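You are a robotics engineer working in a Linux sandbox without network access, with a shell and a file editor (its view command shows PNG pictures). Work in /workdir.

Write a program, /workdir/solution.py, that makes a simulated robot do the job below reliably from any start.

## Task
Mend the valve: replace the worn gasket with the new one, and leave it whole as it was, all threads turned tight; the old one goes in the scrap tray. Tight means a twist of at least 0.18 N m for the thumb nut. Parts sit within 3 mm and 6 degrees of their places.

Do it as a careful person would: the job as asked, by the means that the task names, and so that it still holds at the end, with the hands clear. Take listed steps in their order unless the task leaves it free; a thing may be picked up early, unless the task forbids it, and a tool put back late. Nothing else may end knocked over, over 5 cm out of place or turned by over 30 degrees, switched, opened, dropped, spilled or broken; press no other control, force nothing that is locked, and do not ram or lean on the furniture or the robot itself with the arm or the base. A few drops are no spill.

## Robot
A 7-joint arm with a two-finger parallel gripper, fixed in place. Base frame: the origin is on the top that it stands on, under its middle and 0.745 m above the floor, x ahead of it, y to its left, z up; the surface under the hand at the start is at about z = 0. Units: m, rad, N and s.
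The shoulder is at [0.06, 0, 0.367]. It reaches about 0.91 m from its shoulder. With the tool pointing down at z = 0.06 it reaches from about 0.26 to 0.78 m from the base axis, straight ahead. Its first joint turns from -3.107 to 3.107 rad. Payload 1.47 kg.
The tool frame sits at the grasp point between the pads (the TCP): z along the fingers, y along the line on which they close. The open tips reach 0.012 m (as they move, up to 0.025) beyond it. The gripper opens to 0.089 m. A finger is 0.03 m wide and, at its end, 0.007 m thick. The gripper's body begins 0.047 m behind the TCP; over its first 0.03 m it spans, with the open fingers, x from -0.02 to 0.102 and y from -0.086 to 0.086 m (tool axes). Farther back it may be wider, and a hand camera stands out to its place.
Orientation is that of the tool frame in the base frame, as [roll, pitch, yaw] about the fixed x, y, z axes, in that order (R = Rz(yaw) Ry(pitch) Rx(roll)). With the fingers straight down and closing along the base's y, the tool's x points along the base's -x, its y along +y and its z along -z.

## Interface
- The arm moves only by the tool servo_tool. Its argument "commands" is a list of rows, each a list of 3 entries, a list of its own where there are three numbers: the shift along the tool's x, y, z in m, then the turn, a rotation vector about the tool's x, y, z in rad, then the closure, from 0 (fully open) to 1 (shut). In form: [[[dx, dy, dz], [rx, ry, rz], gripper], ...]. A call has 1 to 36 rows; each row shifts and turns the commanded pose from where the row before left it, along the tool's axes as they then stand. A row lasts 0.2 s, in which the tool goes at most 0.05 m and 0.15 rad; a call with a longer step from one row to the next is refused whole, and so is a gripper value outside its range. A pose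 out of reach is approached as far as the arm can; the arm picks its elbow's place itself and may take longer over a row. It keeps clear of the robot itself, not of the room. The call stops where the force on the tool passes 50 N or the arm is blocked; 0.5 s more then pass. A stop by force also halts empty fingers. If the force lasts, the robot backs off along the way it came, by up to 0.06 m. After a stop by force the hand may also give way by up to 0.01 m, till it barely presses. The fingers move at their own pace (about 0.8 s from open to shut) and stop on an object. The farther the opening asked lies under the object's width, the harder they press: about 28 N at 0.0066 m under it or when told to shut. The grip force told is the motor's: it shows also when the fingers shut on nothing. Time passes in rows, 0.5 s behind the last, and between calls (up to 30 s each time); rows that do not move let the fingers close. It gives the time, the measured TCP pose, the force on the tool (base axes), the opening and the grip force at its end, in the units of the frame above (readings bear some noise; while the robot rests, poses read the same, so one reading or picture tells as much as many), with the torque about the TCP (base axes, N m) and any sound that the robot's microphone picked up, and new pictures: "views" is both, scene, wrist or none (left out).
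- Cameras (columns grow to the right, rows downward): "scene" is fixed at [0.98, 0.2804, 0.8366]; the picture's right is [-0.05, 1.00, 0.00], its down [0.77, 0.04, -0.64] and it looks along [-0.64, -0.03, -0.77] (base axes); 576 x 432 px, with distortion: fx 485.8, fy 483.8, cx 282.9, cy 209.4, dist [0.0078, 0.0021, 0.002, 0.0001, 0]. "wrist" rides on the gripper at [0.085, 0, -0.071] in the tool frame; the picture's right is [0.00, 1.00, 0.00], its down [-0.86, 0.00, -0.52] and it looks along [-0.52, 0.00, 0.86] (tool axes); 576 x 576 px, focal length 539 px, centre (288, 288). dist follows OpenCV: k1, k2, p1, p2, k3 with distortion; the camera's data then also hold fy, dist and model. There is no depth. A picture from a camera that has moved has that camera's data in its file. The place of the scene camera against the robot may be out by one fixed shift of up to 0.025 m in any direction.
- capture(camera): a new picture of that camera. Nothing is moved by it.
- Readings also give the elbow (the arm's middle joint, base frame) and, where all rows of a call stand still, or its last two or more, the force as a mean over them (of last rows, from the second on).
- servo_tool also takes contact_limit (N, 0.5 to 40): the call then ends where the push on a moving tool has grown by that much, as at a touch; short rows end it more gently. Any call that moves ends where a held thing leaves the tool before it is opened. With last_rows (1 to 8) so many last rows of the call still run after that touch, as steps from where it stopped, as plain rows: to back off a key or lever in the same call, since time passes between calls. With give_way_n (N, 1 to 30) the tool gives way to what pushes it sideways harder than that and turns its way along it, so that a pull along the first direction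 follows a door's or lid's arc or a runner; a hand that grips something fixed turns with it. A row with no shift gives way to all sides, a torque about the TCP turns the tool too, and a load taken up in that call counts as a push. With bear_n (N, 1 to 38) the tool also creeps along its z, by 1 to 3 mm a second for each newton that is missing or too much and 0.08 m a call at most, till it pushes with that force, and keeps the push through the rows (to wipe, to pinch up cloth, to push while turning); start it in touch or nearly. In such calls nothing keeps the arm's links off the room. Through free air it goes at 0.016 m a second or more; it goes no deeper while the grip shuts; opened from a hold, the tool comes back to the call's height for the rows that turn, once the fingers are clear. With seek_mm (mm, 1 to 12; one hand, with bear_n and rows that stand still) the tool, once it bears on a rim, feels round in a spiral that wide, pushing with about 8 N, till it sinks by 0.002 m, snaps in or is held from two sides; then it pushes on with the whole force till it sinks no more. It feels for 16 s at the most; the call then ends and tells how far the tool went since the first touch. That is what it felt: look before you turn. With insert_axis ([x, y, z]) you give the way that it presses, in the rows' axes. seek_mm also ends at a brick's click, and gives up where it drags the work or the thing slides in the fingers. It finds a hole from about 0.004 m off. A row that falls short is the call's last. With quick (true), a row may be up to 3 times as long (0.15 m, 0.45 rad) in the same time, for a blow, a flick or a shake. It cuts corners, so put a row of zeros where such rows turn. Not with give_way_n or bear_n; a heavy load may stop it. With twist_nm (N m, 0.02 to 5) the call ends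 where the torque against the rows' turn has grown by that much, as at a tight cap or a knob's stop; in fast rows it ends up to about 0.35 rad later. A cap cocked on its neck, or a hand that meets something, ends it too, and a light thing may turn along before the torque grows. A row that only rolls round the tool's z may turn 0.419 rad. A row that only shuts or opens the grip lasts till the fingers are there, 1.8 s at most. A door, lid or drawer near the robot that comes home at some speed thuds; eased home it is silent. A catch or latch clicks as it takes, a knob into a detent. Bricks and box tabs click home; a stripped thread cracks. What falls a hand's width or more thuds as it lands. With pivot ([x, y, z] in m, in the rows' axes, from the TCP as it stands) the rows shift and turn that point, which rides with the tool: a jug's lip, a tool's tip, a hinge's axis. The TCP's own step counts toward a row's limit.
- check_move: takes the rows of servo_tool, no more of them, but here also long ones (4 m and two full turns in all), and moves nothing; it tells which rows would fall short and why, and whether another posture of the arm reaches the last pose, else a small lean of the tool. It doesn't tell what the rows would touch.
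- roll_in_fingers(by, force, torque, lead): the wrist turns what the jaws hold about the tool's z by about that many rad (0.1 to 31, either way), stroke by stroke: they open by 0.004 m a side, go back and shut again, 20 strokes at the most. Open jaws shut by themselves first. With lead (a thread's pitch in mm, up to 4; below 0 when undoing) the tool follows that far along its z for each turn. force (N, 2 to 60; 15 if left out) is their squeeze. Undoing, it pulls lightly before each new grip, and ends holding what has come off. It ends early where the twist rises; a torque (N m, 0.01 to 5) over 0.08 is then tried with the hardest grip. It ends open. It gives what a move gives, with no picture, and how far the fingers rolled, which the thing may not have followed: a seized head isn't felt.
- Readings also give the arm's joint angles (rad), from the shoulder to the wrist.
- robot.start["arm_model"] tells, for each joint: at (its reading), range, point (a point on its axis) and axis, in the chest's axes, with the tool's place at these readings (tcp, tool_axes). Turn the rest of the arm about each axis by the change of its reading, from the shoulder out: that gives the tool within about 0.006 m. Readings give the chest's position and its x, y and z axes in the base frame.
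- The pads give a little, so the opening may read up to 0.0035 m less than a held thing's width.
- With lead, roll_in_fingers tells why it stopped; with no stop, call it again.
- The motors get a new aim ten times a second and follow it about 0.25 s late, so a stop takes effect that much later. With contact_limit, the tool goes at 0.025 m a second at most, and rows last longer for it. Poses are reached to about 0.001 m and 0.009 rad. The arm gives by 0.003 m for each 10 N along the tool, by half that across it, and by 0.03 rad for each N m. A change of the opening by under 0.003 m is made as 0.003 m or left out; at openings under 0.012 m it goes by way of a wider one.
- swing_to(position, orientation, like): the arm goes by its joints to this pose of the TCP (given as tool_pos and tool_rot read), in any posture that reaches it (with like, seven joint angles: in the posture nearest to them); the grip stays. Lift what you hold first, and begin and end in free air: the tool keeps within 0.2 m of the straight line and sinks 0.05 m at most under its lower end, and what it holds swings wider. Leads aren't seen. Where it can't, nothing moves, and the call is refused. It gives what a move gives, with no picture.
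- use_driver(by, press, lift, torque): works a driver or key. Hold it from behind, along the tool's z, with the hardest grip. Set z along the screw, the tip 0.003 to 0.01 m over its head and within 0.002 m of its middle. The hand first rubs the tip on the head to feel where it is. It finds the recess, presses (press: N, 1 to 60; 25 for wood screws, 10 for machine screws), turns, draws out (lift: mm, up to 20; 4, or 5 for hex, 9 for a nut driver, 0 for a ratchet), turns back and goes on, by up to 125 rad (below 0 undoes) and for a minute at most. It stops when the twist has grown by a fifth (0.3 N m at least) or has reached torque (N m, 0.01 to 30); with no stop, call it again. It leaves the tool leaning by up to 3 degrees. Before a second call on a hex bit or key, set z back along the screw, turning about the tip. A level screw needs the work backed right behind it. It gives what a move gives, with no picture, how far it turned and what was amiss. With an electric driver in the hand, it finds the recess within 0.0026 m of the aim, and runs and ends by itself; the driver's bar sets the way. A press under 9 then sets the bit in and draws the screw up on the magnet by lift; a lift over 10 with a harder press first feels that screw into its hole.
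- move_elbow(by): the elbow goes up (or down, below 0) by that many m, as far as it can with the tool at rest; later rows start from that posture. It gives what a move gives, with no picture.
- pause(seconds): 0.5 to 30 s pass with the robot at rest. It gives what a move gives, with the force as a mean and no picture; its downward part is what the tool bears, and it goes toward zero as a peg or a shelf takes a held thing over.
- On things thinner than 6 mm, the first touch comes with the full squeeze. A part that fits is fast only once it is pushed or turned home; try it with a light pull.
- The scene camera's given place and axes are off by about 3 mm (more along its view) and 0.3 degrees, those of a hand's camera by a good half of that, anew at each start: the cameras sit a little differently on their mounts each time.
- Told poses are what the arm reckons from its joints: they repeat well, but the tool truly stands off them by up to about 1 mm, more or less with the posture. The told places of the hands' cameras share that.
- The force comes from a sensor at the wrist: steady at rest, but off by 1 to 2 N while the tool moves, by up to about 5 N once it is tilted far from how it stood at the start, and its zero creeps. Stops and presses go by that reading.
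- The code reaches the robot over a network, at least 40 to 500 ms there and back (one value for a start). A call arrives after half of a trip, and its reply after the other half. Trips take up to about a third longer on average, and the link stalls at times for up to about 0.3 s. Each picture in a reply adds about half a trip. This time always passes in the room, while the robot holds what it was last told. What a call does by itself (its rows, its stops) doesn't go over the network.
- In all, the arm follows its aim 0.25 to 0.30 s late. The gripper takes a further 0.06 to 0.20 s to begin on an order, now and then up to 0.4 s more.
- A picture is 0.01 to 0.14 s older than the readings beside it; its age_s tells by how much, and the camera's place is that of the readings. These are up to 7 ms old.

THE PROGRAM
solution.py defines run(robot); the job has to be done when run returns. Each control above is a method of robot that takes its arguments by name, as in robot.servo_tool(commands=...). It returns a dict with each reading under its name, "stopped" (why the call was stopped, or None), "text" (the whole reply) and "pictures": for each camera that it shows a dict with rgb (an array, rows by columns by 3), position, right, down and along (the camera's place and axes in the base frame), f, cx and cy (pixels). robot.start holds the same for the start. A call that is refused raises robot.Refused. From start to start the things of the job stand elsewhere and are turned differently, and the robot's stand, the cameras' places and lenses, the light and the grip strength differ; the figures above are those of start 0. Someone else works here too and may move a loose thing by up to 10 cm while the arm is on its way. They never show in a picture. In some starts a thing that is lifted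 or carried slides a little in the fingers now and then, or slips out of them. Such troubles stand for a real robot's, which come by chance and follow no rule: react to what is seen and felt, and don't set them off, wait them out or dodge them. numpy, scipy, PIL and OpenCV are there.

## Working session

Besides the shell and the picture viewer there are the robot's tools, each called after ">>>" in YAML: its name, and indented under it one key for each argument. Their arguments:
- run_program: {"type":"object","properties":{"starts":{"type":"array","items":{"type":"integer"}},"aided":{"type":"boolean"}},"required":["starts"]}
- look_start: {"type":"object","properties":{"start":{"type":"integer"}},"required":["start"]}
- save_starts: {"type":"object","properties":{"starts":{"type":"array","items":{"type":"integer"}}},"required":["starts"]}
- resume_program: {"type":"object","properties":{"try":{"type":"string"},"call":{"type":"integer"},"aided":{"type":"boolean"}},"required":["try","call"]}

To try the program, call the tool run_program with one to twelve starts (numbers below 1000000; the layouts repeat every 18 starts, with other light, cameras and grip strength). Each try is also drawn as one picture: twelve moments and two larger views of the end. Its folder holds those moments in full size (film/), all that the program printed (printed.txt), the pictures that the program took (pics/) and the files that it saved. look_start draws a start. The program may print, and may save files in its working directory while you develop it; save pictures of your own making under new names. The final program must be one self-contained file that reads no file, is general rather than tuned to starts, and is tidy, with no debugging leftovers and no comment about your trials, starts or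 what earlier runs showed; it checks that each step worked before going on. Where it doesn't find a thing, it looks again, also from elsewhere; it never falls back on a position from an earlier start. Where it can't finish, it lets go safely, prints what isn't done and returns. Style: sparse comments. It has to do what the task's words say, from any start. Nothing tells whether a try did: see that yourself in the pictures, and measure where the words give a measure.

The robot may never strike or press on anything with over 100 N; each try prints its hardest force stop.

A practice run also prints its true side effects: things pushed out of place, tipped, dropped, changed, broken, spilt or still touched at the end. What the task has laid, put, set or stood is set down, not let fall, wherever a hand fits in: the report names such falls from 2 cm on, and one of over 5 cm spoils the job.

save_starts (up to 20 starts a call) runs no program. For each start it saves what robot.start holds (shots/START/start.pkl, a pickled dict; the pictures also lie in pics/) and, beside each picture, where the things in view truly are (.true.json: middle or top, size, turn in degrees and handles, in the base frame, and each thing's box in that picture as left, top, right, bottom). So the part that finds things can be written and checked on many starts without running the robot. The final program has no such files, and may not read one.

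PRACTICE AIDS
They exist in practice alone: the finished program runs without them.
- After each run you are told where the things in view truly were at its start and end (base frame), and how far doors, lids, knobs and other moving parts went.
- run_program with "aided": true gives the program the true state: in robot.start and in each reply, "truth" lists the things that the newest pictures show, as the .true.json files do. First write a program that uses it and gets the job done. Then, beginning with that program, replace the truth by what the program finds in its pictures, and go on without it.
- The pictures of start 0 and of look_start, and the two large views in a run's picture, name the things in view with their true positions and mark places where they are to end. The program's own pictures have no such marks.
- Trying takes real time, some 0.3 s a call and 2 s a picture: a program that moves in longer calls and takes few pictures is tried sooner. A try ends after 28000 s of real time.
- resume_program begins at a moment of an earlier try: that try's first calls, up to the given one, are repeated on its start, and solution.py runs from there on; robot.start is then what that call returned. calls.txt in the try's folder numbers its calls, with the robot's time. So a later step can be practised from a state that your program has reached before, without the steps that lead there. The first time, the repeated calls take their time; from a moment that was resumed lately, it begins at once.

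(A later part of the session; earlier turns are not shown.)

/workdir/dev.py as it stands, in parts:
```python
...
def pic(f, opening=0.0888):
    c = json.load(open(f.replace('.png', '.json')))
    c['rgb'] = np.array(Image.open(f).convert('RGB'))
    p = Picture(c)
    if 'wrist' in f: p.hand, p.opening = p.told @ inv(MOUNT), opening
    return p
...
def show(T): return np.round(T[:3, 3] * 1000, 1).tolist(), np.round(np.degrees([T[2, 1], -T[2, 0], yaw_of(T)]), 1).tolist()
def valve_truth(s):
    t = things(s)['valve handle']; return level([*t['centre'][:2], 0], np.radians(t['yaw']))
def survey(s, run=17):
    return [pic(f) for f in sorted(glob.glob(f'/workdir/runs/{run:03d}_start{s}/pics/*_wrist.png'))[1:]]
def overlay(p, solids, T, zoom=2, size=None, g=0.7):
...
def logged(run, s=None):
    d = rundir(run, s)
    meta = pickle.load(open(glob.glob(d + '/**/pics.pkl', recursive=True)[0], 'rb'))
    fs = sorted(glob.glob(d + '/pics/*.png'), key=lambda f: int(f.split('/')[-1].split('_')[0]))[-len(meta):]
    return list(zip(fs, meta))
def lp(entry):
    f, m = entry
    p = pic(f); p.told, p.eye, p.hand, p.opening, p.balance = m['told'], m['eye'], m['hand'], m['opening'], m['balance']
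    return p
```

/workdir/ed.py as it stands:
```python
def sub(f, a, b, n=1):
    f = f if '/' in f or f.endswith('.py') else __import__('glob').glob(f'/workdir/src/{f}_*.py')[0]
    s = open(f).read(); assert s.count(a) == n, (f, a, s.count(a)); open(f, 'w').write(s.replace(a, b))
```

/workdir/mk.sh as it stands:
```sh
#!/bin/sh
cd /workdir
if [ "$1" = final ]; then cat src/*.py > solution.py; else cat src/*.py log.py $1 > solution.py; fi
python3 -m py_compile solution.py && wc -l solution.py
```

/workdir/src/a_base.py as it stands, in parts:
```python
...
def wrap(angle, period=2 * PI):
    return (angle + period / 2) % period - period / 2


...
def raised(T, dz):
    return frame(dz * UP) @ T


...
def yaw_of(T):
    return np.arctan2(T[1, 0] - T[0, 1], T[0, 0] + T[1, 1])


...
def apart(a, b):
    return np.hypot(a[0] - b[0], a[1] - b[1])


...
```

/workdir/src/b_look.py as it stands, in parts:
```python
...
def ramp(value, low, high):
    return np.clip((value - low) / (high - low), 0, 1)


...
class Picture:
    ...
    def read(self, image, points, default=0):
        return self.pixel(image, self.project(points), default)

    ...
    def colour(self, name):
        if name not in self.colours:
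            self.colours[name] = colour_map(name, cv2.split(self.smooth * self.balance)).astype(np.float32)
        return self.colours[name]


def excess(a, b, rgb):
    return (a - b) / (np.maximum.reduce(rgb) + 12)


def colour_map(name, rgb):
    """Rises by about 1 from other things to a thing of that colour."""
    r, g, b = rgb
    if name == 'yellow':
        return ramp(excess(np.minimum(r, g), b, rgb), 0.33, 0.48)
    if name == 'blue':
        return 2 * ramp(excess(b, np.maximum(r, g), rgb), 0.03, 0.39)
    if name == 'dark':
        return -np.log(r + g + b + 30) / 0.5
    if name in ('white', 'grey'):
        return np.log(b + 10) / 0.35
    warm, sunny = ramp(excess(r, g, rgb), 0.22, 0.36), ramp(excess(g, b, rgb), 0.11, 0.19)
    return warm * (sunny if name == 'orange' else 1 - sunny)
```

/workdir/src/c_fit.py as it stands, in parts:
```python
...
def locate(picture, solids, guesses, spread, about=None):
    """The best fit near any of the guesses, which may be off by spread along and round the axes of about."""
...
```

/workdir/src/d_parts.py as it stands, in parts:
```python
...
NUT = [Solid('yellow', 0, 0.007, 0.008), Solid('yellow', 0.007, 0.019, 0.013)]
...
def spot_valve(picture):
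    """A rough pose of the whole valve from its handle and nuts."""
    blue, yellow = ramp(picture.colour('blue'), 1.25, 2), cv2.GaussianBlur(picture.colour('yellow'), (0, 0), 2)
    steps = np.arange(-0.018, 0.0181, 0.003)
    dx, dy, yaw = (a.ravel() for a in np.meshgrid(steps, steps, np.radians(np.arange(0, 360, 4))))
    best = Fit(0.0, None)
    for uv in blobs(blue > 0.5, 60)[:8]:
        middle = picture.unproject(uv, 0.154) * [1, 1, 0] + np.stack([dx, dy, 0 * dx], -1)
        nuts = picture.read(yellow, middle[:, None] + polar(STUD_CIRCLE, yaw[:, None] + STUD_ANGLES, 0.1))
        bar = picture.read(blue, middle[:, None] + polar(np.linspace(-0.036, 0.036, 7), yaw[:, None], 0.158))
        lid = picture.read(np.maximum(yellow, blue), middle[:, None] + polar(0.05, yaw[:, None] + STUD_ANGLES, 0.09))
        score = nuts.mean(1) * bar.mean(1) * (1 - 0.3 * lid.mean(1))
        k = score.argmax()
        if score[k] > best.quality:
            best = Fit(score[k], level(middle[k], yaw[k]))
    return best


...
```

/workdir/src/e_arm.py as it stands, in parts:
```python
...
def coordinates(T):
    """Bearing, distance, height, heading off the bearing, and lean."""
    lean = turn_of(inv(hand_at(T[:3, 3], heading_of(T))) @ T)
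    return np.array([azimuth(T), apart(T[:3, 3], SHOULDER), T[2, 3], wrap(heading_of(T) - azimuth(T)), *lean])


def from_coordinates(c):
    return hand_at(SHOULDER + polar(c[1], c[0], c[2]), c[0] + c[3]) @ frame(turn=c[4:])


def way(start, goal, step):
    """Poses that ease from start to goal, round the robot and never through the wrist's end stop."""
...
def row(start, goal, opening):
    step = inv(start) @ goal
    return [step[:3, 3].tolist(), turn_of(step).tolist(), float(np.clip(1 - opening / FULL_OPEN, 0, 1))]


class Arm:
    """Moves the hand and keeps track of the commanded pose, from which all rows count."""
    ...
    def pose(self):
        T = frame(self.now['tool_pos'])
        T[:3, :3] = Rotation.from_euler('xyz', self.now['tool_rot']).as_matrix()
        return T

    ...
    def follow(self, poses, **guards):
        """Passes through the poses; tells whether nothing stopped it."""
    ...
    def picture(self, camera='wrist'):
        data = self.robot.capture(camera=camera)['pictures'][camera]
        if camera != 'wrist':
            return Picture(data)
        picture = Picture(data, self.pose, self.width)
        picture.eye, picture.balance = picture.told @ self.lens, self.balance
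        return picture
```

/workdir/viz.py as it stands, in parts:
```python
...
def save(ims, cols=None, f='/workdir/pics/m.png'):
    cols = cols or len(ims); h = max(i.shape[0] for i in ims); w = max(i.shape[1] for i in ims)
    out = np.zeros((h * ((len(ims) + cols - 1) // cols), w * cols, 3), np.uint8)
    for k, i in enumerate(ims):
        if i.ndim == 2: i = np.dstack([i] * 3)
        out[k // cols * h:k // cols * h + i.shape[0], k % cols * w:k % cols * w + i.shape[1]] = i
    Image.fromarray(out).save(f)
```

>>> run_program:
  starts: [15]
  aided: true

```text
start 15: the program ran to its end; ended at 132 s after 69 calls; force stops 0; side effects: none; picture: runs/021_start15/film.png
truly, at the start (base frame, m): new gasket middle [0.687, -0.006, 0.005], turned -159.0 degrees; valve lid middle [0.5, 0.099, 0.1], turned 0.0 degrees; thumb nut middle [0.5, 0.161, 0.095], turned 0.0 degrees; thumb nut middle [0.434, 0.047, 0.096], turned 0.0 degrees; thumb nut middle [0.566, 0.047, 0.096], turned 0.0 degrees; valve handle middle [0.5, 0.085, 0.145], turned 0.0 degrees; valve scrap top [0.865, 0.15, 0.004], turned 0.0 degrees
truly, at the end (base frame, m): new gasket middle [0.687, -0.006, 0.005], turned -159.0 degrees; valve rotor middle [0.501, 0.085, 0.106], turned 0.0 degrees; valve lid middle [0.5, 0.099, 0.1], turned 0.0 degrees; thumb nut middle [0.5, 0.161, 0.095], turned 0.0 degrees; thumb nut middle [0.434, 0.047, 0.096], turned 0.0 degrees; thumb nut middle [0.566, 0.047, 0.096], turned 0.0 degrees; valve handle middle [0.66, 0.155, 0.018], turned -40.0 degrees; valve scrap top [0.865, 0.15, 0.004], turned 0.0 degrees; leaflet middle [0.632, 0.429, 0.133], turned 6.0 degrees
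] [0.1, 0.0, 0.3] w 0.03 27.7 | true [0.5, 0.085, 0.145] yaw 0.0 tilt 0 err [1.0, -0.0, 0.9] dyaw 0.3
 31   79.4     servo_tool {} z 0.1898 F [-0.3, 0.6, -0.5] T -0.01 w 0.03 ['heard: pop'] 
 35   85.5   hand handle #13 [0.88, 0.87] chg [-0.5, 0.4, 0.1] [-0.0, 0.6, -0.2] w 0.03 27.3 | true [0.659, 0.155, 0.028] yaw -40.0 tilt 1 err [1.4, -0.2, 1.0] dyaw -0.1
 37   89.5     servo_tool {'contact_limit': 4} z 0.0427 F [0.2, 0.1, 0.3] T 0.0 w 0.03 [] stopped in row 9: the force on the tool changed by as much as was asked; the commanded pose now lies on the ro
 37   89.5   put True [661.3, 154.6, 1.1] [0.0, -0.2, -40.1] home [501.0, 85.0, 128.4] [-0.0, 0.0, 0.3] q [0.37, 0.923, -0.14, 1.532, 0.154, 0.688, 0.869]
 39   92.5 CARRY thumb nut
 42   99.8   see thumb nut #14 [0.7] shift 0.3 [500.1, 161.0, 86.1] [0.0, -0.0, 0.1] | true [0.5, 0.161, 0.095] yaw 0.0 tilt 0 err [0.1, 0.0, 0.6] dyaw 0.0
 44  101.7   see thumb nut #15 [0.59] shift 0.6 [500.5, 160.6, 86.1] [0.0, -0.0, 0.1] | true [0.5, 0.161, 0.095] yaw 0.0 tilt 0 err [0.5, -0.4, 0.6] dyaw 0.0
 47  105.4   hand thumb nut #16 [0.33, 0.32] chg [0.0, 0.0, 0.0] [0.0, 0.0, -0.0] w 0.026 27.7 | true [0.5, 0.161, 0.095] yaw 0.0 tilt 0 err [0.5, -0.4, 0.6] dyaw 0.0
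 51  110.0   see thumb nut #17 [0.71] shift 0.4 [500.7, 161.0, 86.0] [0.0, -0.0, 0.1] | true [0.5, 0.161, 0.095] yaw 0.0 tilt 0 err [0.7, -0.0, 0.5] dyaw 0.0
 53  111.9   see thumb nut #18 [0.6] shift 0.2 [500.6, 161.0, 85.9] [0.0, -0.0, 0.1] | true [0.5, 0.161, 0.095] yaw 0.0 tilt 0 err [0.6, -0.0, 0.4] dyaw 0.0
 56  115.8   hand thumb nut #19 [0.32, 0.32] chg [-0.0, -0.0, 0.0] [0.0, 0.0, -0.0] w 0.026 28.2 | true [0.5, 0.161, 0.095] yaw 0.0 tilt 0 err [0.6, -0.0, 0.4] dyaw 0.0
 61  121.4   see thumb nut #20 [0.74] shift 0.4 [500.3, 160.6, 86.0] [0.0, -0.0, 0.1] | true [0.5, 0.161, 0.095] yaw 0.0 tilt 0 err [0.3, -0.4, 0.5] dyaw 0.0
 63  123.3   see thumb nut #21 [0.58] shift 0.3 [500.5, 160.9, 86.0] [0.0, -0.0, 0.1] | true [0.5, 0.161, 0.095] yaw 0.0 tilt 0 err [0.5, -0.1, 0.5] dyaw 0.0
 66  127.0   hand thumb nut #22 [0.33, 0.3] chg [-0.0, -0.0, 0.0] [0.0, 0.0, 0.0] w 0.026 27.8 | true [0.5, 0.161, 0.095] yaw 0.0 tilt 0 err [0.5, -0.1, 0.5] dyaw 0.0
Stopped: the thumb nut could not be gripped. Not done: undo nut 1, undo nut 2, undo nut 3, lift the lid off, lift the rotor out, put the worn gasket in the scrap tray, fit the new gasket, put the rotor back, put the lid back, do up nut 1, do up nut 2, do up nut 3, press the handle on.
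 69  132.1 END cpu 18
```

```bash
cd /workdir && ls runs/021_start15 && python3 - <<'E'
exec(open('/workdir/dev.py').read())
L = logged(21)
ims = []
for k in (14, 15, 16):
    p = lp(L[k]); name, a, r, V = L[k][1]['matches'][0]
    ims.append(overlay(p, NUT, r[1], 3, 600))
    ims.append(cv2.resize((p.colour('yellow') * 255).astype(np.uint8), (600, 600)))
save(ims[::2] + ims[1::2], 3)
E
```

```text
calls.txt
film
film.png
pics
pics.pkl
printed.txt
solution.py
```

View /workdir/pics/m.png

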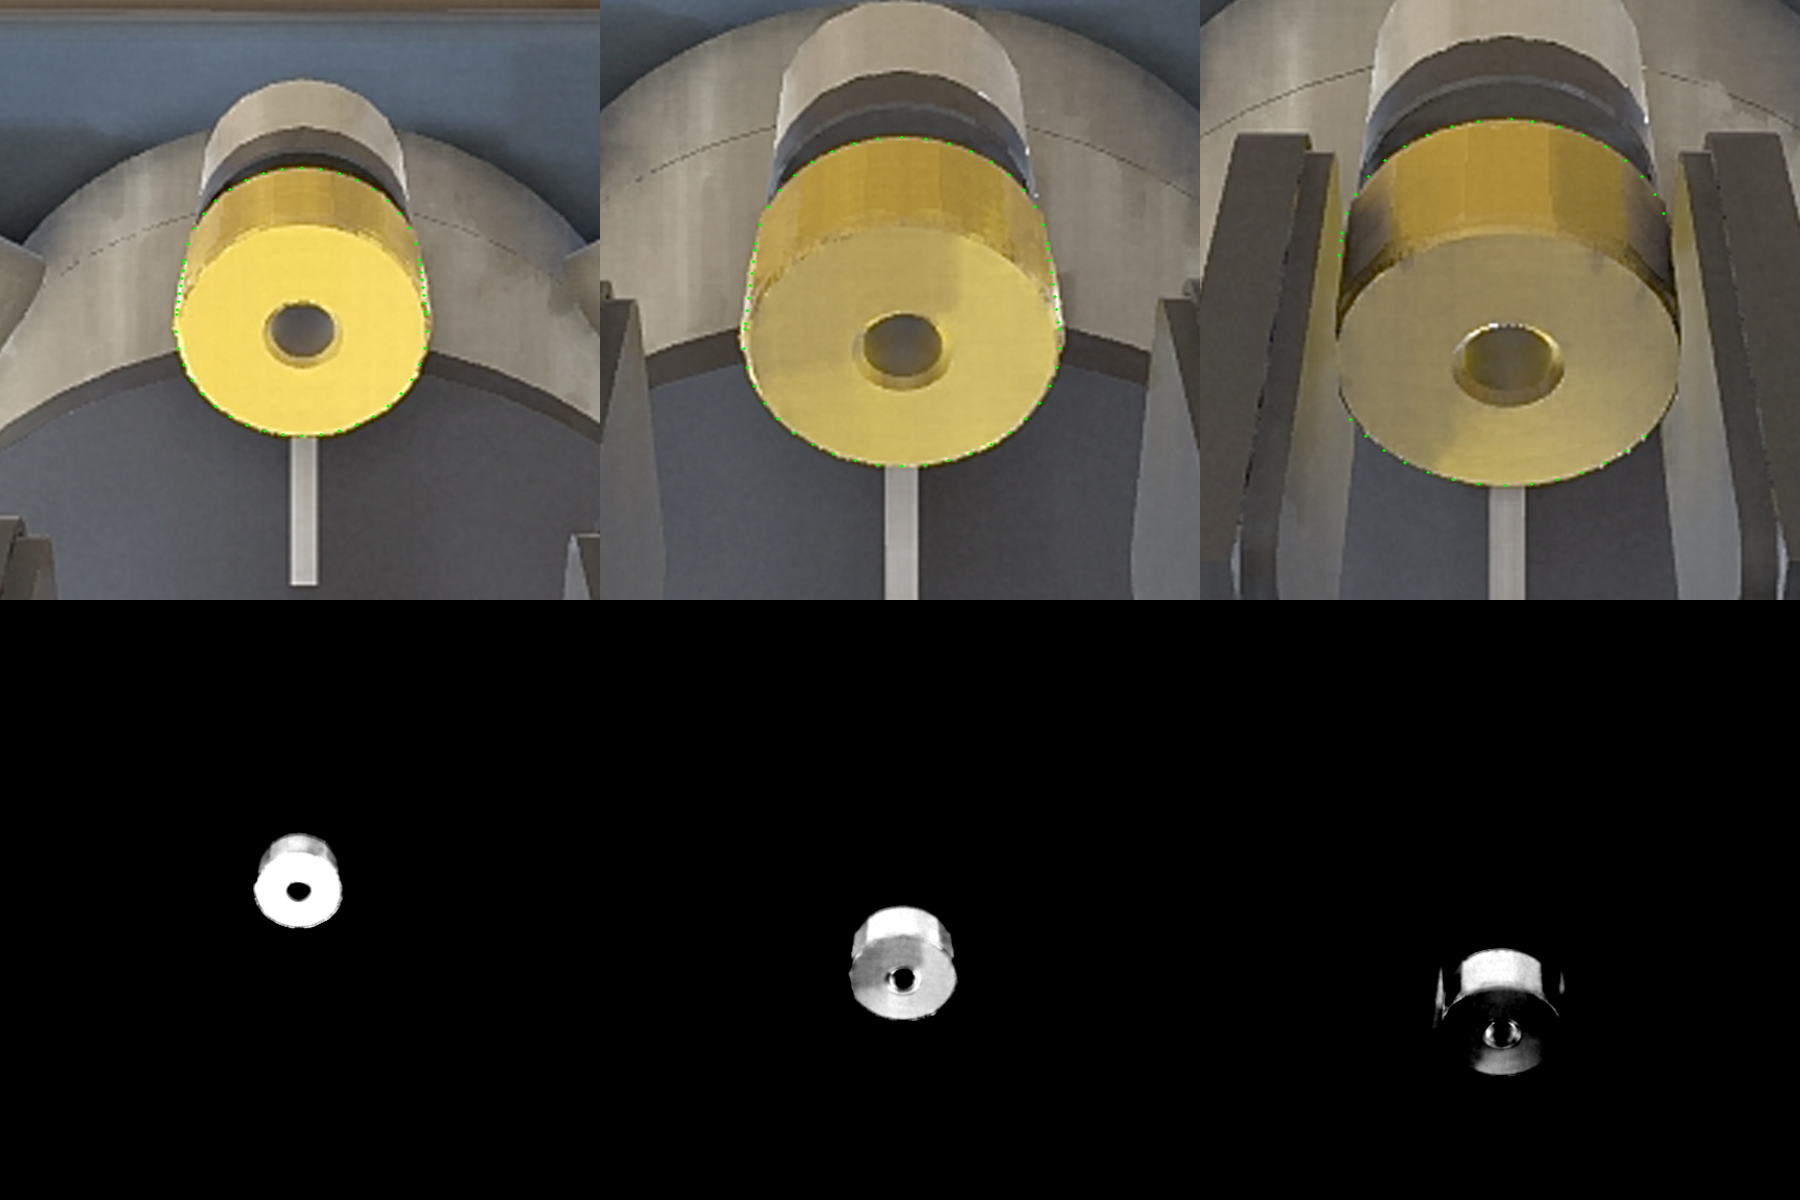

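```bash
cd /workdir && python3 - <<'E'
from ed import sub
sub('b', "return ramp(excess(np.minimum(r, g), b, rgb), 0.33, 0.48)", "return 2 * ramp(excess(np.minimum(2 * g - r, r), b, rgb), 0.04, 0.38)")
sub('d', "cv2.GaussianBlur(picture.colour('yellow'), (0, 0), 2)", "cv2.GaussianBlur(ramp(picture.colour('yellow'), 0.9, 1.6), (0, 0), 2)")
exec(open('/workdir/dev.py').read())
L = logged(21)
for k in (14, 15, 16, 19):
    p = lp(L[k]); name, a, r, V = L[k][1]['matches'][0]
    f = locate(p, NUT, [a[0]], *a[1:]); print(f.quality, show(f.pose))
for s in range(18):
    V = valve_truth(s)
    out = []
    for p in [pic(f'/workdir/shots/{s}/pics/000_scene.png')] + (survey(s) if s < 12 else []):
        f = spot_valve(p)
        out.append((round(float(f.quality), 2), f.pose is not None and round(apart(f.pose[:3, 3], V[:3, 3]) * 1000), f.pose is not None and round(np.degrees(wrap(yaw_of(f.pose) - yaw_of(V))))))
    print(s, out)
E
./mk.sh
```

```text
0.83448136 ([500.2, 161.1, 86.2], [0.0, -0.0, 0.1])
0.7764427 ([500.5, 160.8, 86.3], [0.0, -0.0, 0.1])
0.5706834 ([500.3, 160.8, 86.1], [-0.1, 0.1, 0.1])
0.55428314 ([500.5, 161.0, 86.1], [0.0, -0.0, 0.1])
0 [(0.8, 20, -1), (1.0, 4, -1), (1.0, 9, -1), (0.82, 8, -1), (0.94, 8, -1)]
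1 [(0.71, 32, -1), (0.99, 11, -1), (1.0, 9, -1), (0.83, 9, -1), (1.0, 3, -5)]
2 [(0.83, 20, 3), (1.0, 2, 7), (1.0, 5, -1), (0.85, 1, 7), (1.0, 3, -5)]
3 [(0.73, 32, -1), (0.99, 9, -1), (1.0, 6, -1), (0.9, 7, -1), (0.99, 11, -1)]
4 [(0.51, 27, -1), (1.0, 6, -1), (0.99, 7, -1), (0.66, 2, -1), (0.9, 9, -1)]
5 [(0.87, 25, 1), (0.09, 39, 81), (0.99, 8, 1), (0.74, 3, 5), (0.73, 4, 5)]
6 [(0.65, 17, -1), (0.99, 1, 7), (1.0, 6, -1), (0.82, 2, 7), (0.9, 9, -1)]
7 [(0.92, 10, 3), (1.0, 4, -1), (1.0, 5, -1), (0.81, 8, -1), (1.0, 7, -1)]
8 [(0.54, 10, 0), (0.96, 10, 0), (0.92, 11, 0), (0.64, 4, 0), (0.97, 7, 0)]
9 [(0.74, 16, -3), (0.0, False, False), (1.0, 6, 1), (0.9, 3, 5), (0.9, 7, 1)]
10 [(0.37, 17, -1), (1.0, 4, -5), (1.0, 5, -1), (0.76, 8, -1), (0.9, 2, -5)]
11 [(0.92, 32, -4), (1.0, 6, 0), (1.0, 6, 0), (1.0, 13, 0), (0.89, 10, 0)]
12 [(0.82, 20, -1)]
13 [(0.1, 18, 3)]
14 [(0.94, 23, -1)]
15 [(0.86, 16, 0)]
16 [(0.56, 19, -1)]
17 [(0.57, 13, -1)]
1188 solution.py
```

>>> run_program:
  starts: [15]
  aided: true

```text
start 15: the program ran to its end; ended at 1019 s after 510 calls; force stops 0; side effects: none; picture: runs/022_start15/film.png
truly, at the start (base frame, m): new gasket middle [0.687, -0.006, 0.005], turned -159.0 degrees; valve lid middle [0.5, 0.099, 0.1], turned 0.0 degrees; thumb nut middle [0.5, 0.161, 0.095], turned 0.0 degrees; thumb nut middle [0.434, 0.047, 0.096], turned 0.0 degrees; thumb nut middle [0.566, 0.047, 0.096], turned 0.0 degrees; valve handle middle [0.5, 0.085, 0.145], turned 0.0 degrees; valve scrap top [0.865, 0.15, 0.004], turned 0.0 degrees
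truly, at the end (base frame, m): valve lid middle [0.501, 0.099, 0.1], turned 0.0 degrees; thumb nut middle [0.5, 0.161, 0.096], turned 119.0 degrees; thumb nut middle [0.434, 0.047, 0.096], turned 65.0 degrees; thumb nut middle [0.566, 0.047, 0.096], turned -57.0 degrees; valve handle middle [0.5, 0.085, 0.145], turned 0.0 degrees; worn gasket middle [0.87, 0.153, 0.009], turned 20.0 degrees; valve scrap top [0.865, 0.15, 0.004], turned 0.0 degrees; leaflet middle [0.632, 0.429, 0.133], turned 6.0 degrees
changed by as much as was asked; the commanded pose now lies on the ro
445  888.5   put True [566.5, 46.8, 92.4] [0.1, -0.1, -164.8] home [566.8, 46.9, 86.5] [-0.0, 0.2, 0.1] q [-0.209, 0.463, 0.307, 2.087, -0.246, 0.623, 0.787]
448  891.5   see thumb nut #78 [0.89] shift 0.2 [566.4, 46.9, 92.6] [0.1, -0.1, -164.8] | true [0.566, 0.047, 0.102] yaw -30.0 tilt 0 err [0.4, -0.1, 0.1] dyaw 0.0
451  894.0   see thumb nut #79 [0.87] shift 0.3 [566.7, 46.9, 92.6] [0.1, -0.1, -164.8] | true [0.566, 0.047, 0.102] yaw -30.0 tilt 0 err [0.7, -0.1, 0.1] dyaw 0.0
453  895.8   see thumb nut #80 [0.83] shift 0.2 [566.5, 46.9, 92.7] [0.1, -0.1, -164.8] | true [0.566, 0.047, 0.102] yaw -30.0 tilt 0 err [0.5, -0.1, 0.2] dyaw 0.0
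481  970.5     servo_tool {'twist_nm': 0.18} z 0.12 F [0.0, 1.4, 0.4] T -0.29 w 0.024 [] stopped in row 10: the torque grew by the amount asked; the commanded pose is now the measured one
484  973.8   tighten True [0.3, 0.44, 0.49] z 0.0002 w 0.024
486  976.5 CARRY handle
490  981.4   see handle #81 [0.87] shift 0.7 [660.9, 155.0, 1.0] [0.1, -0.0, -40.2] | true [0.66, 0.155, 0.018] yaw -40.0 tilt 0 err [0.9, 0.0, 0.5] dyaw -0.2
492  983.3   see handle #82 [0.88] shift 0.3 [660.9, 155.0, 0.6] [0.1, -0.0, -40.1] | true [0.66, 0.155, 0.018] yaw -40.0 tilt 0 err [0.9, 0.0, 0.1] dyaw -0.1
495  987.6   hand handle #83 [0.87, 0.87] chg [0.3, 1.1, 0.1] [0.0, -0.4, -0.1] w 0.03 28.0 | true [0.661, 0.156, 0.018] yaw -40.0 tilt 0 err [0.6, -0.2, 0.2] dyaw -0.2
500  994.9   hand handle #84 [0.85, 0.81] chg [-0.3, -0.5, 0.8] [0.0, 0.3, 0.1] w 0.03 27.8 | true [0.5, 0.084, 0.175] yaw 0.0 tilt 0 err [1.2, -0.1, 1.2] dyaw 0.5
502 1000.8     servo_tool {'contact_limit': 4} z 0.1717 F [-0.2, 0.6, 0.5] T 0.0 w 0.03 [] stopped in row 19: the force on the tool changed by as much as was asked; the commanded pose now lies on the r
502 1000.8   put True [501.0, 85.3, 130.2] [0.1, 0.2, 0.5] home [500.7, 85.0, 128.5] [-0.0, -0.0, 0.3] q [-0.182, 0.199, 0.372, 2.309, -0.119, 0.651, 0.272]
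505 1003.9   see handle #85 [0.94] shift 0.9 [501.1, 85.5, 129.3] [0.1, 0.2, 0.3] | true [0.501, 0.085, 0.146] yaw 0.0 tilt 0 err [0.2, 0.4, 0.8] dyaw 0.3
507 1010.4     servo_tool {'contact_limit': 3} z 0.188 F [-0.3, 0.3, 0.6] T 0.0 w 0.0 [] stopped in row 20: the force on the tool changed by as much as was asked; the commanded pose now lies on the r
508 1015.1     servo_tool {'bear_n': 38, 'give_way_n': 2} z 0.1868 F [-0.2, -0.1, 37.7] T -0.01 w 0.0 ['heard: snap'] 
510 1018.5 END cpu 36
```

```bash
cd /workdir && cp solution.py good1.py && cut -c1-215 runs/022_start15/printed.txt | sed -e 's/the force on the tool changed.*//' -e 's/the torque grew.*//' | grep -v "  see " | head -120
```

```text
 22   56.0 valve [500.5, 85.0, -0.0] [0.0, -0.0, 0.1] lens [-0.3  0.  -0.3] [-0.2 -0.1  0.1] tray [867.4, 150.6, 0.0] [0.0, -0.0, 0.0] new [687.8, -5.2, -0.1] [0.0, -0.0, 56.5] park [[0.16, 0.07], [0.09, 0.15], [-0.
 22   56.0 CARRY handle
 30   76.1   hand handle #12 [0.8, 0.81] chg [0.1, 0.2, 0.2] [-0.0, -0.0, 0.3] w 0.03 28.7 | true [0.5, 0.085, 0.145] yaw 0.0 tilt 0 err [0.7, 0.0, 1.0] dyaw 0.3
 31   79.3     servo_tool {} z 0.1893 F [0.1, 0.0, -0.6] T -0.01 w 0.03 ['heard: pop'] 
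 35   85.4   hand handle #13 [0.86, 0.87] chg [0.2, 0.7, -0.7] [-0.0, 0.3, -3.8] w 0.03 28.3 | true [0.661, 0.156, 0.027] yaw -44.0 tilt 1 err [0.7, 0.1, 1.4] dyaw -0.0
 37   89.2     servo_tool {'contact_limit': 4} z 0.043 F [0.4, 0.4, 0.2] T 0.0 w 0.03 [] stopped in row 7: 
 37   89.2   put True [661.5, 155.2, 1.2] [0.1, -0.0, -40.1] home [500.7, 85.0, 128.5] [-0.0, -0.0, 0.3] q [0.339, 0.922, -0.103, 1.529, 0.124, 0.693, 0.819]
 39   92.2 CARRY thumb nut
 47  104.9   hand thumb nut #16 [0.55, 0.54] chg [0.4, -0.4, -0.3] [0.0, -0.0, 0.0] w 0.026 28.0 | true [0.5, 0.161, 0.095] yaw 0.0 tilt 0 err [0.8, -0.1, 0.8] dyaw 0.0
 80  192.2   hand thumb nut #17 [0.73, 0.7] chg [-0.7, 0.4, -1.0] [0.0, 0.1, -0.0] w 0.0248 27.4 | true [0.591, 0.235, 0.021] yaw 53.0 tilt 0 err [0.2, -0.1, 0.3] dyaw 0.0
 82  196.4     servo_tool {'contact_limit': 4} z 0.0353 F [0.0, -0.2, 0.4] T 0.0 w 0.0248 [] stopped in row 9: 
 82  196.4   put True [590.7, 235.7, 0.3] [0.1, -0.1, -159.7] home [500.8, 160.9, 86.3] [0.0, -0.0, 0.1] q [0.375, 0.831, 0.047, 1.73, -0.065, 0.585, 0.6]
 84  199.2 CARRY thumb nut
 93  210.3   hand thumb nut #20 [0.48, 0.46] chg [0.3, -0.2, 0.1] [-0.1, 0.1, 0.0] w 0.0252 27.4 | true [0.434, 0.047, 0.096] yaw 0.0 tilt 0 err [0.8, -0.0, -0.3] dyaw 0.0
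126  298.1   hand thumb nut #21 [0.57, 0.56] chg [-0.5, 0.5, -1.4] [0.2, 0.2, 0.0] w 0.0248 27.6 | true [0.4, 0.245, 0.021] yaw 81.0 tilt 0 err [0.4, 0.0, -0.2] dyaw 0.0
128  302.1     servo_tool {'contact_limit': 4} z 0.0357 F [-0.1, 0.3, 0.6] T 0.0 w 0.0248 [] stopped in row 9: 
128  302.1   put True [399.8, 245.3, 0.3] [0.1, -0.0, -119.9] home [434.8, 47.0, 86.2] [-0.1, 0.1, -0.0] q [0.281, 0.536, 0.269, 2.374, -0.506, 0.286, 0.668]
130  304.9 CARRY thumb nut
139  316.2   hand thumb nut #24 [0.85, 0.85] chg [0.5, 0.1, -0.1] [0.1, 0.1, 0.0] w 0.0252 28.2 | true [0.566, 0.047, 0.096] yaw 0.0 tilt 0 err [0.9, -0.1, -0.0] dyaw 0.0
172  399.4   hand thumb nut #25 [0.55, 0.56] chg [-0.6, 0.7, -1.3] [0.1, 0.1, -0.0] w 0.026 27.9 | true [0.601, -0.074, 0.021] yaw 15.0 tilt 0 err [0.7, -0.6, 0.4] dyaw 0.0
174  403.4     servo_tool {'contact_limit': 4} z 0.0355 F [0.2, 0.1, 0.9] T 0.0 w 0.026 [] stopped in row 9: 
174  403.4   put True [600.6, -74.6, 0.2] [0.1, -0.1, -120.0] home [566.8, 46.9, 86.5] [-0.0, 0.2, 0.1] q [-0.421, 0.778, 0.286, 1.88, -0.405, 0.541, -0.159]
176  406.2 CARRY lid
184  417.4   hand lid #28 [0.72, 0.73] chg [0.2, -0.5, 0.5] [-0.0, -0.2, -0.1] w 0.048 27.8 | true [0.5, 0.099, 0.1] yaw 0.0 tilt 0 err [0.8, 0.5, -0.4] dyaw 0.0
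189  426.9   hand lid #29 [0.57, 0.57] chg [-0.6, -0.6, 0.1] [-0.1, 0.2, 0.1] w 0.048 27.7 | true [0.286, 0.157, 0.033] yaw 20.0 tilt 0 err [0.1, 0.1, -0.8] dyaw 0.0
191  431.3     servo_tool {'contact_limit': 4} z 0.0492 F [0.1, 0.4, -1.8] T 0.0 w 0.048 [] stopped in row 8: 
191  431.3   put True [290.6, 145.2, -0.0] [0.1, -0.0, 20.0] home [500.8, 85.5, 79.6] [-0.0, -0.1, 0.0] q [0.119, 0.279, 0.204, 2.829, -0.96, 0.063, 0.665]
193  434.3 CARRY rotor
201  445.9   hand rotor #32 [0.86, 0.88] chg [0.1, 0.2, -0.1] [0.0, 0.0, 0.0] w 0.0172 28.3 | true [0.5, 0.085, 0.106] yaw 0.0 tilt 0 err [0.5, 0.4, -0.1] dyaw 0.5
206  453.4   hand rotor #33 [0.8, 0.81] chg [-0.1, -0.0, -0.2] [-0.1, 0.3, 1.5] w 0.0172 27.3 | true [0.35, -0.015, 0.054] yaw -21.0 tilt 0 err [0.9, 0.1, 0.3] dyaw 2.4
208  457.2     servo_tool {'contact_limit': 4} z 0.0883 F [0.2, -0.1, -1.4] T 0.0 w 0.0172 [] stopped in row 8: 
208  457.2   put True [350.0, -14.8, 0.9] [-0.0, 0.0, -20.0] home [500.5, 85.5, 63.4] [0.0, 0.0, 0.5] q [-0.813, 0.089, 0.684, 2.878, -0.29, 0.197, 0.265]
210  460.2 CARRY worn gasket
219  470.8   hand worn gasket #36 [0.73, 0.73] chg [-0.0, -0.2, -0.7] [-0.1, 0.1, 0.0] w 0.0068 28.0 | true [0.5, 0.085, 0.059] yaw 0.0 tilt 0 err [0.4, -0.1, -1.0] dyaw 0.1
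226  480.6   hand worn gasket #38 [0.55, 0.57] chg [0.1, 0.1, -0.1] [-0.0, -0.2, -0.0] w 0.0068 27.3 | true [0.832, 0.143, 0.131] yaw 28.0 tilt 19 err [1.4, -0.6, 0.1] dyaw -0.6
231  493.3   hand worn gasket #39 [0.6, 0.6] chg [-0.1, -0.1, -0.0] [-0.0, -0.1, 0.0] w 0.0068 27.8 | true [0.854, 0.148, 0.097] yaw 24.0 tilt 11 err [0.7, -0.2, -0.4] dyaw -0.1
236  504.6   hand worn gasket #40 [0.62, 0.62] chg [-0.1, 0.2, 0.2] [-0.0, -0.1, 0.0] w 0.0068 27.7 | true [0.864, 0.15, 0.072] yaw 22.0 tilt 6 err [0.8, 0.2, -0.2] dyaw 0.3
241  515.4   hand worn gasket #41 [0.64, 0.64] chg [0.3, -0.1, 0.4] [0.0, -0.0, -0.1] w 0.0068 28.2 | true [0.869, 0.151, 0.059] yaw 21.0 tilt 3 err [0.5, 0.3, -0.4] dyaw 0.1
246  525.9   hand worn gasket #42 [0.64, 0.64] chg [-0.1, -0.0, 0.1] [-0.1, -0.1, 0.1] w 0.0068 27.8 | true [0.868, 0.152, 0.05] yaw 21.0 tilt 2 err [0.9, 0.1, -0.1] dyaw -0.3
251  536.0   hand worn gasket #43 [0.64, 0.64] chg [-0.1, 0.3, -0.2] [0.0, 0.0, 0.0] w 0.0068 28.0 | true [0.87, 0.152, 0.046] yaw 21.0 tilt 1 err [0.4, -0.3, -0.2] dyaw -0.4
253  542.9   put True [871.0, 153.5, 4.6] [-0.2, -0.5, 20.1] home [500.4, 84.9, 53.5] [0.1, 0.3, 0.1] q [-2.665, -1.536, 2.426, 0.709, 0.876, 0.639, -0.091]
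256  545.7 CARRY new gasket
265  557.0   hand new gasket #47 [0.74, 0.71] chg [0.1, -0.3, -1.1] [-0.2, 0.1, 0.4] w 0.0072 28.6 | true [0.688, -0.006, 0.005] yaw -159.0 tilt 0 err [0.1, 0.1, -0.7] dyaw 0.2
270  565.0   hand new gasket #48 [0.62, 0.64] chg [-0.1, 0.6, 0.4] [0.1, -0.2, -0.0] w 0.0068 28.1 | true [0.501, 0.085, 0.093] yaw 144.0 tilt 0 err [-0.2, 0.4, -0.4] dyaw 0.4
272  572.4     servo_tool {'contact_limit': 4} z 0.0855 F [-0.2, 0.1, 0.2] T 0.0 w 0.0068 [] stopped in row 24: 
272  572.4   put True [500.7, 85.1, 53.5] [0.3, 0.2, 0.3] home [500.4, 84.9, 53.5] [0.1, 0.3, 0.1] q [-1.749, -0.686, 2.34, 2.426, 1.778, 0.094, -0.682]
275  575.4 CARRY rotor
283  586.3   hand rotor #52 [0.82, 0.82] chg [-0.1, 0.1, -0.3] [-0.0, 0.3, 0.0] w 0.0176 28.0 | true [0.35, -0.015, 0.043] yaw -22.0 tilt 0 err [0.3, 0.5, -0.2] dyaw 2.0
288  593.3   hand rotor #53 [0.75, 0.73] chg [-0.3, -0.5, -0.3] [-0.1, 0.2, -0.0] w 0.0176 28.2 | true [0.5, 0.084, 0.132] yaw -1.0 tilt 0 err [0.3, 0.3, -0.5] dyaw 1.7
290  599.1     servo_tool {'contact_limit': 4} z 0.1513 F [0.2, 0.2, -1.3] T 0.0 w 0.0176 [] stopped in row 18: 
290  599.1   put True [500.8, 85.7, 63.6] [0.2, 0.1, 0.7] home [500.5, 85.5, 63.4] [0.0, 0.0, 0.5] q [-1.939, -0.429, 2.138, 2.302, 0.606, 0.682, -0.524]
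293  601.9 CARRY lid
301  614.2   hand lid #57 [0.59, 0.57] chg [-0.2, -0.4, -0.3] [-0.1, 0.2, -0.0] w 0.048 28.0 | true [0.285, 0.158, 0.02] yaw 20.0 tilt 0 err [0.7, 0.0, -0.6] dyaw 0.1
306  622.8   hand lid #58 [0.8, 0.79] chg [0.5, 0.6, 0.2] [-0.0, -0.2, -0.1] w 0.048 27.5 | true [0.501, 0.1, 0.158] yaw 0.0 tilt 0 err [0.2, 0.2, -0.5] dyaw -0.1
309  634.0     servo_tool {'contact_limit': 4} z 0.1298 F [0.0, 0.2, -1.1] T -0.01 w 0.048 [] stopped in row 3: 
309  634.0   put True [501.5, 85.0, 79.7] [0.1, -0.1, -0.0] home [500.8, 85.5, 79.6] [-0.0, -0.1, 0.0] q [-0.562, 0.391, 0.73, 2.307, -0.48, 0.585, 0.278]
312  636.8 CARRY thumb nut
321  648.3   hand thumb nut #62 [0.61, 0.61] chg [0.1, 0.5, 0.2] [-0.0, -0.1, -0.0] w 0.026 27.9 | true [0.59, 0.235, 0.01] yaw 53.0 tilt 0 err [0.9, -0.0, -0.4] dyaw 0.0
326  657.5   hand thumb nut #63 [0.52, 0.52] chg [1.0, 0.2, 0.2] [0.0, -0.1, -0.0] w 0.026 27.9 | true [0.5, 0.16, 0.115] yaw 138.0 tilt 0 err [1.0, 0.1, 0.4] dyaw 0.0
328  661.6     servo_tool {'contact_limit': 4} z 0.1258 F [-0.1, -0.1, 0.3] T -0.01 w 0.026 [] stopped in row 10: 
328  661.6   put True [500.9, 160.8, 92.4] [0.1, 0.0, -75.0] home [500.8, 160.9, 86.3] [0.0, -0.0, 0.1] q [-0.592, 0.583, 0.941, 2.21, -0.752, 0.703, -0.689]
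364  741.7     servo_tool {'twist_nm': 0.18} z 0.1186 F [-0.8, 0.4, 0.8] T -0.3 w 0.024 [] stopped in row 12: 
370  749.2   tighten True [0.33, 0.39, 0.37] z 0.0001 w 0.0252
372  752.0 CARRY thumb nut
381  762.9   hand thumb nut #69 [0.58, 0.56] chg [0.3, -0.2, -0.2] [-0.1, -0.1, -0.0] w 0.024 28.1 | true [0.399, 0.245, 0.01] yaw 81.0 tilt 0 err [0.7, -0.3, -0.5] dyaw 0.0
386  770.8   hand thumb nut #70 [0.55, 0.56] chg [0.3, -0.3, 0.1] [-0.1, -0.1, 0.0] w 0.024 28.1 | true [0.434, 0.048, 0.116] yaw 96.0 tilt 0 err [0.5, -0.6, -0.4] dyaw 0.0
388  774.6     servo_tool {'contact_limit': 4} z 0.1278 F [-0.2, 0.3, 0.4] T -0.01 w 0.024 [] stopped in row 9: 
388  774.6   put True [434.4, 46.6, 93.5] [-0.4, -0.1, -105.1] home [434.8, 47.0, 86.2] [-0.1, 0.1, -0.0] q [-0.609, 0.159, 0.7, 2.58, -0.232, 0.454, -0.223]
424  858.0     servo_tool {'twist_nm': 0.18} z 0.1191 F [-0.4, 1.8, 0.7] T -0.3 w 0.024 [] stopped in row 7: 
427  862.2   tighten True [0.4, 0.36, 0.4] z -0.0001 w 0.0244
429  865.8 CARRY thumb nut
438  876.9   hand thumb nut #76 [0.48, 0.42] chg [0.3, -0.1, -0.2] [-0.1, -0.1, -0.0] w 0.026 27.8 | true [0.6, -0.075, 0.01] yaw 14.0 tilt 0 err [0.5, -0.4, -0.6] dyaw 0.0
443  884.6   hand thumb nut #77 [0.86, 0.84] chg [-0.6, -0.2, 0.3] [-0.2, -0.2, 0.0] w 0.026 27.7 | true [0.567, 0.047, 0.116] yaw -31.0 tilt 0 err [0.2, -0.4, 0.2] dyaw 0.0
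445  888.5     servo_tool {'contact_limit': 4} z 0.126 F [-0.3, 0.2, 0.7] T 0.0 w 0.026 [] stopped in row 9: 
445  888.5   put True [566.5, 46.8, 92.4] [0.1, -0.1, -164.8] home [566.8, 46.9, 86.5] [-0.0, 0.2, 0.1] q [-0.209, 0.463, 0.307, 2.087, -0.246, 0.623, 0.787]
481  970.5     servo_tool {'twist_nm': 0.18} z 0.12 F [0.0, 1.4, 0.4] T -0.29 w 0.024 [] stopped in row 10: 
484  973.8   tighten True [0.3, 0.44, 0.49] z 0.0002 w 0.024
486  976.5 CARRY handle
495  987.6   hand handle #83 [0.87, 0.87] chg [0.3, 1.1, 0.1] [0.0, -0.4, -0.1] w 0.03 28.0 | true [0.661, 0.156, 0.018] yaw -40.0 tilt 0 err [0.6, -0.2, 0.2] dyaw -0.2
500  994.9   hand handle #84 [0.85, 0.81] chg [-0.3, -0.5, 0.8] [0.0, 0.3, 0.1] w 0.03 27.8 | true [0.5, 0.084, 0.175] yaw 0.0 tilt 0 err [1.2, -0.1, 1.2] dyaw 0.5
502 1000.8     servo_tool {'contact_limit': 4} z 0.1717 F [-0.2, 0.6, 0.5] T 0.0 w 0.03 [] stopped in row 19: 
502 1000.8   put True [501.0, 85.3, 130.2] [0.1, 0.2, 0.5] home [500.7, 85.0, 128.5] [-0.0, -0.0, 0.3] q [-0.182, 0.199, 0.372, 2.309, -0.119, 0.651, 0.272]
507 1010.4     servo_tool {'contact_limit': 3} z 0.188 F [-0.3, 0.3, 0.6] T 0.0 w 0.0 [] stopped in row 20: 
508 1015.1     servo_tool {'bear_n': 38, 'give_way_n': 2} z 0.1868 F [-0.2, -0.1, 37.7] T -0.01 w 0.0 ['heard: snap'] 
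510 1018.5 END cpu 36
```

View /workdir/runs/022_start15/film.png

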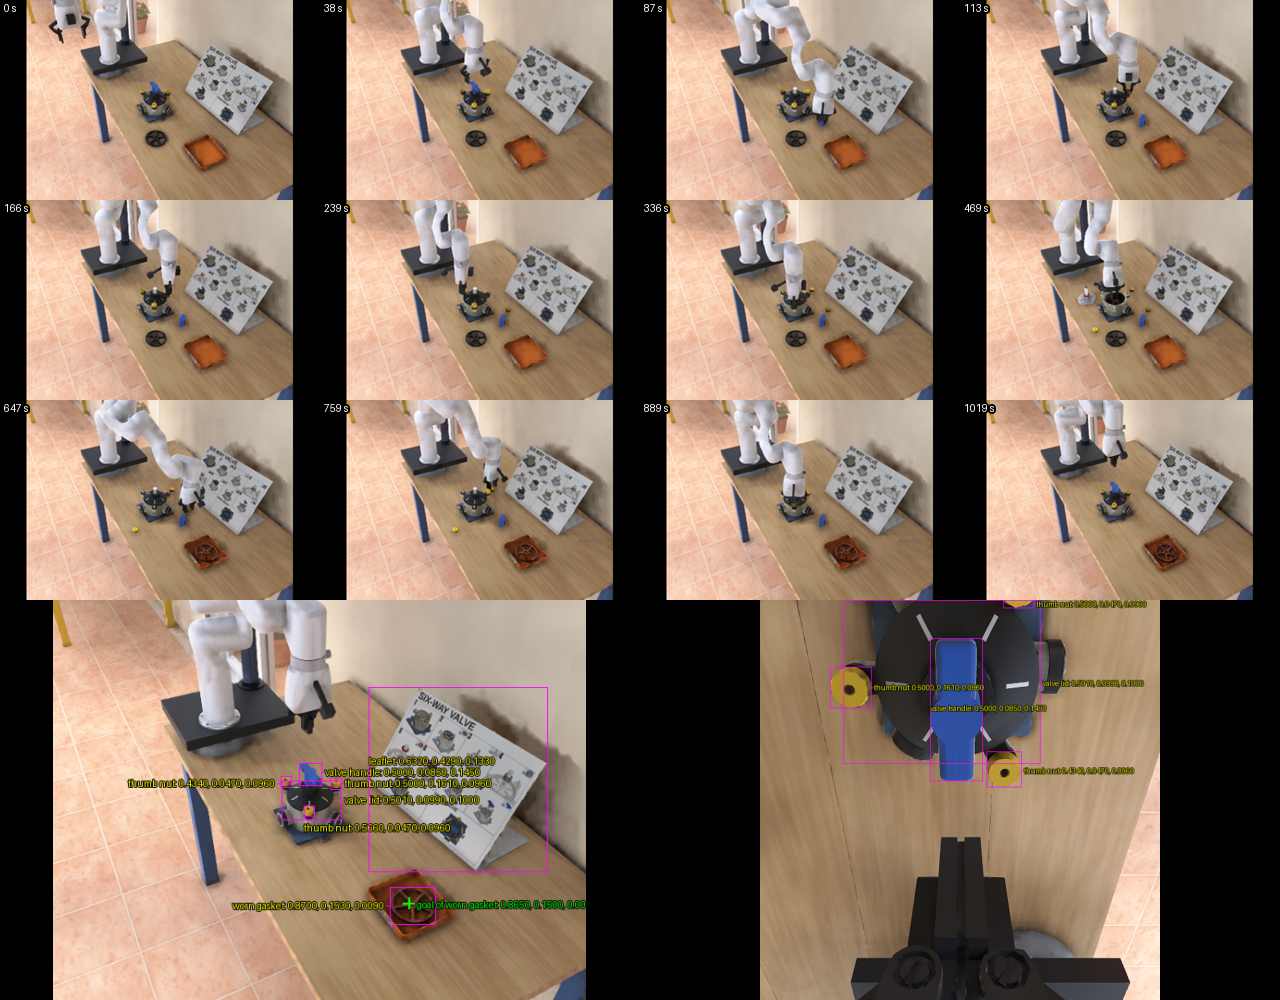

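```bash
cd /workdir && sed -n 218,256p runs/022_start15/calls.txt | tr '\n' ';'; python3 - <<'E'
exec(open('/workdir/dev.py').read())
L = logged(22)
for k in range(35, 46):
    m = L[k][1]; print(k, m['n'], np.round(coordinates(m['hand']), 3))
E
cat kin.py
```

```text
218 470.8 s servo_tool;219 470.9 s capture;220 473.4 s servo_tool;221 474.9 s servo_tool;222 478.0 s servo_tool;223 478.2 s capture;224 479.5 s servo_tool;225 480.6 s servo_tool;226 480.7 s capture;227 483.1 s servo_tool;228 490.3 s servo_tool;229 491.4 s servo_tool;230 493.3 s servo_tool;231 493.4 s capture;232 495.5 s servo_tool;233 501.6 s servo_tool;234 502.7 s servo_tool;235 504.6 s servo_tool;236 504.8 s capture;237 506.7 s servo_tool;238 512.4 s servo_tool;239 513.5 s servo_tool;240 515.4 s servo_tool;241 515.6 s capture;242 517.5 s servo_tool;243 522.7 s servo_tool;244 524.0 s servo_tool;245 525.9 s servo_tool;246 526.0 s capture;247 527.9 s servo_tool;248 533.0 s servo_tool;249 534.0 s servo_tool;250 536.0 s servo_tool;251 536.1 s capture;252 537.8 s servo_tool;253 542.9 s servo_tool;254 544.0 s servo_tool;255 545.7 s servo_tool;256 545.9 s capture;35 216 [ 0.223  0.424  0.1   -0.535 -0.001  0.447 -0.   ]
36 219 [ 0.224  0.423  0.085 -0.536  0.001  0.442  0.   ]
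37 223 [ 0.184  0.735  0.179 -0.005 -0.001  0.806 -0.   ]
38 226 [ 0.183  0.75   0.147 -0.02  -0.002  0.768 -0.001]
39 231 [ 0.188  0.775  0.118 -0.085 -0.003  0.632 -0.001]
40 236 [ 0.189  0.787  0.095 -0.114  0.003  0.548  0.001]
41 241 [ 0.19   0.793  0.083 -0.136 -0.003  0.498 -0.001]
42 246 [ 0.192  0.794  0.075 -0.146 -0.003  0.471 -0.001]
43 251 [ 0.19   0.795  0.072 -0.146  0.001  0.462  0.   ]
44 256 [ 0.192  0.796  0.075 -0.155 -0.001  0.449 -0.   ]
45 260 [-0.039  0.606  0.087  0.717 -0.003  0.438 -0.001]
import pickle, numpy as np
from scipy.spatial.transform import Rotation
from scipy.optimize import least_squares
M = pickle.load(open('/workdir/shots/8/start.pkl','rb'))['arm_model']
def fk(q, all=False):
    T = np.eye(4); pts = []
    for k in range(7):
        p, a = np.array(M['point'][k]), np.array(M['axis'][k]); a = a / np.linalg.norm(a)
        pts.append(T[:3,:3] @ p + T[:3,3] + [0,0,0.367])
        S = np.eye(4); S[:3,:3] = Rotation.from_rotvec(a * (q[k] - M['at'][k])).as_matrix(); S[:3,3] = p - S[:3,:3] @ p
        T = T @ S
    E = np.eye(4); E[:3,:3] = np.array(M['tool_axes']).T; E[:3,3] = M['tcp']
    T = T @ E; T[2,3] += 0.367
    return (T, np.array(pts)) if all else T
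def ik(G, q0, q5):
    def f(q):
        T = fk(q)
        return np.r_[(T[:3,3]-G[:3,3])*10, Rotation.from_matrix(G[:3,:3].T @ T[:3,:3]).as_rotvec(), q[4]-q5]
    r = least_squares(f, q0); return r.x, r.cost
```

```bash
cd /workdir && cat > t2.py <<'E'


def run(robot):
    arm = Arm(robot)
    arm.opening = 0.0
    print(robot.start['joint angles'])
    goal = from_coordinates([0.192, 0.796, 0.18, -0.155, 0, 0.449, 0])
    for k in range(2):
        poses = way(arm.aim, goal, 0.04)
        some = [arm.aim] + poses
        print(robot.check_move(commands=[row(a, b, 0) for a, b in zip(some, some[1:])])['text'])
        arm.follow(poses)
        print(len(poses), arm.now['text'], arm.now.keys(), arm.now['stopped'])
        arm.aim = arm.pose
        goal = raised(goal, -0.1)
E
./mk.sh t2.py
```

```text
1203 solution.py
```

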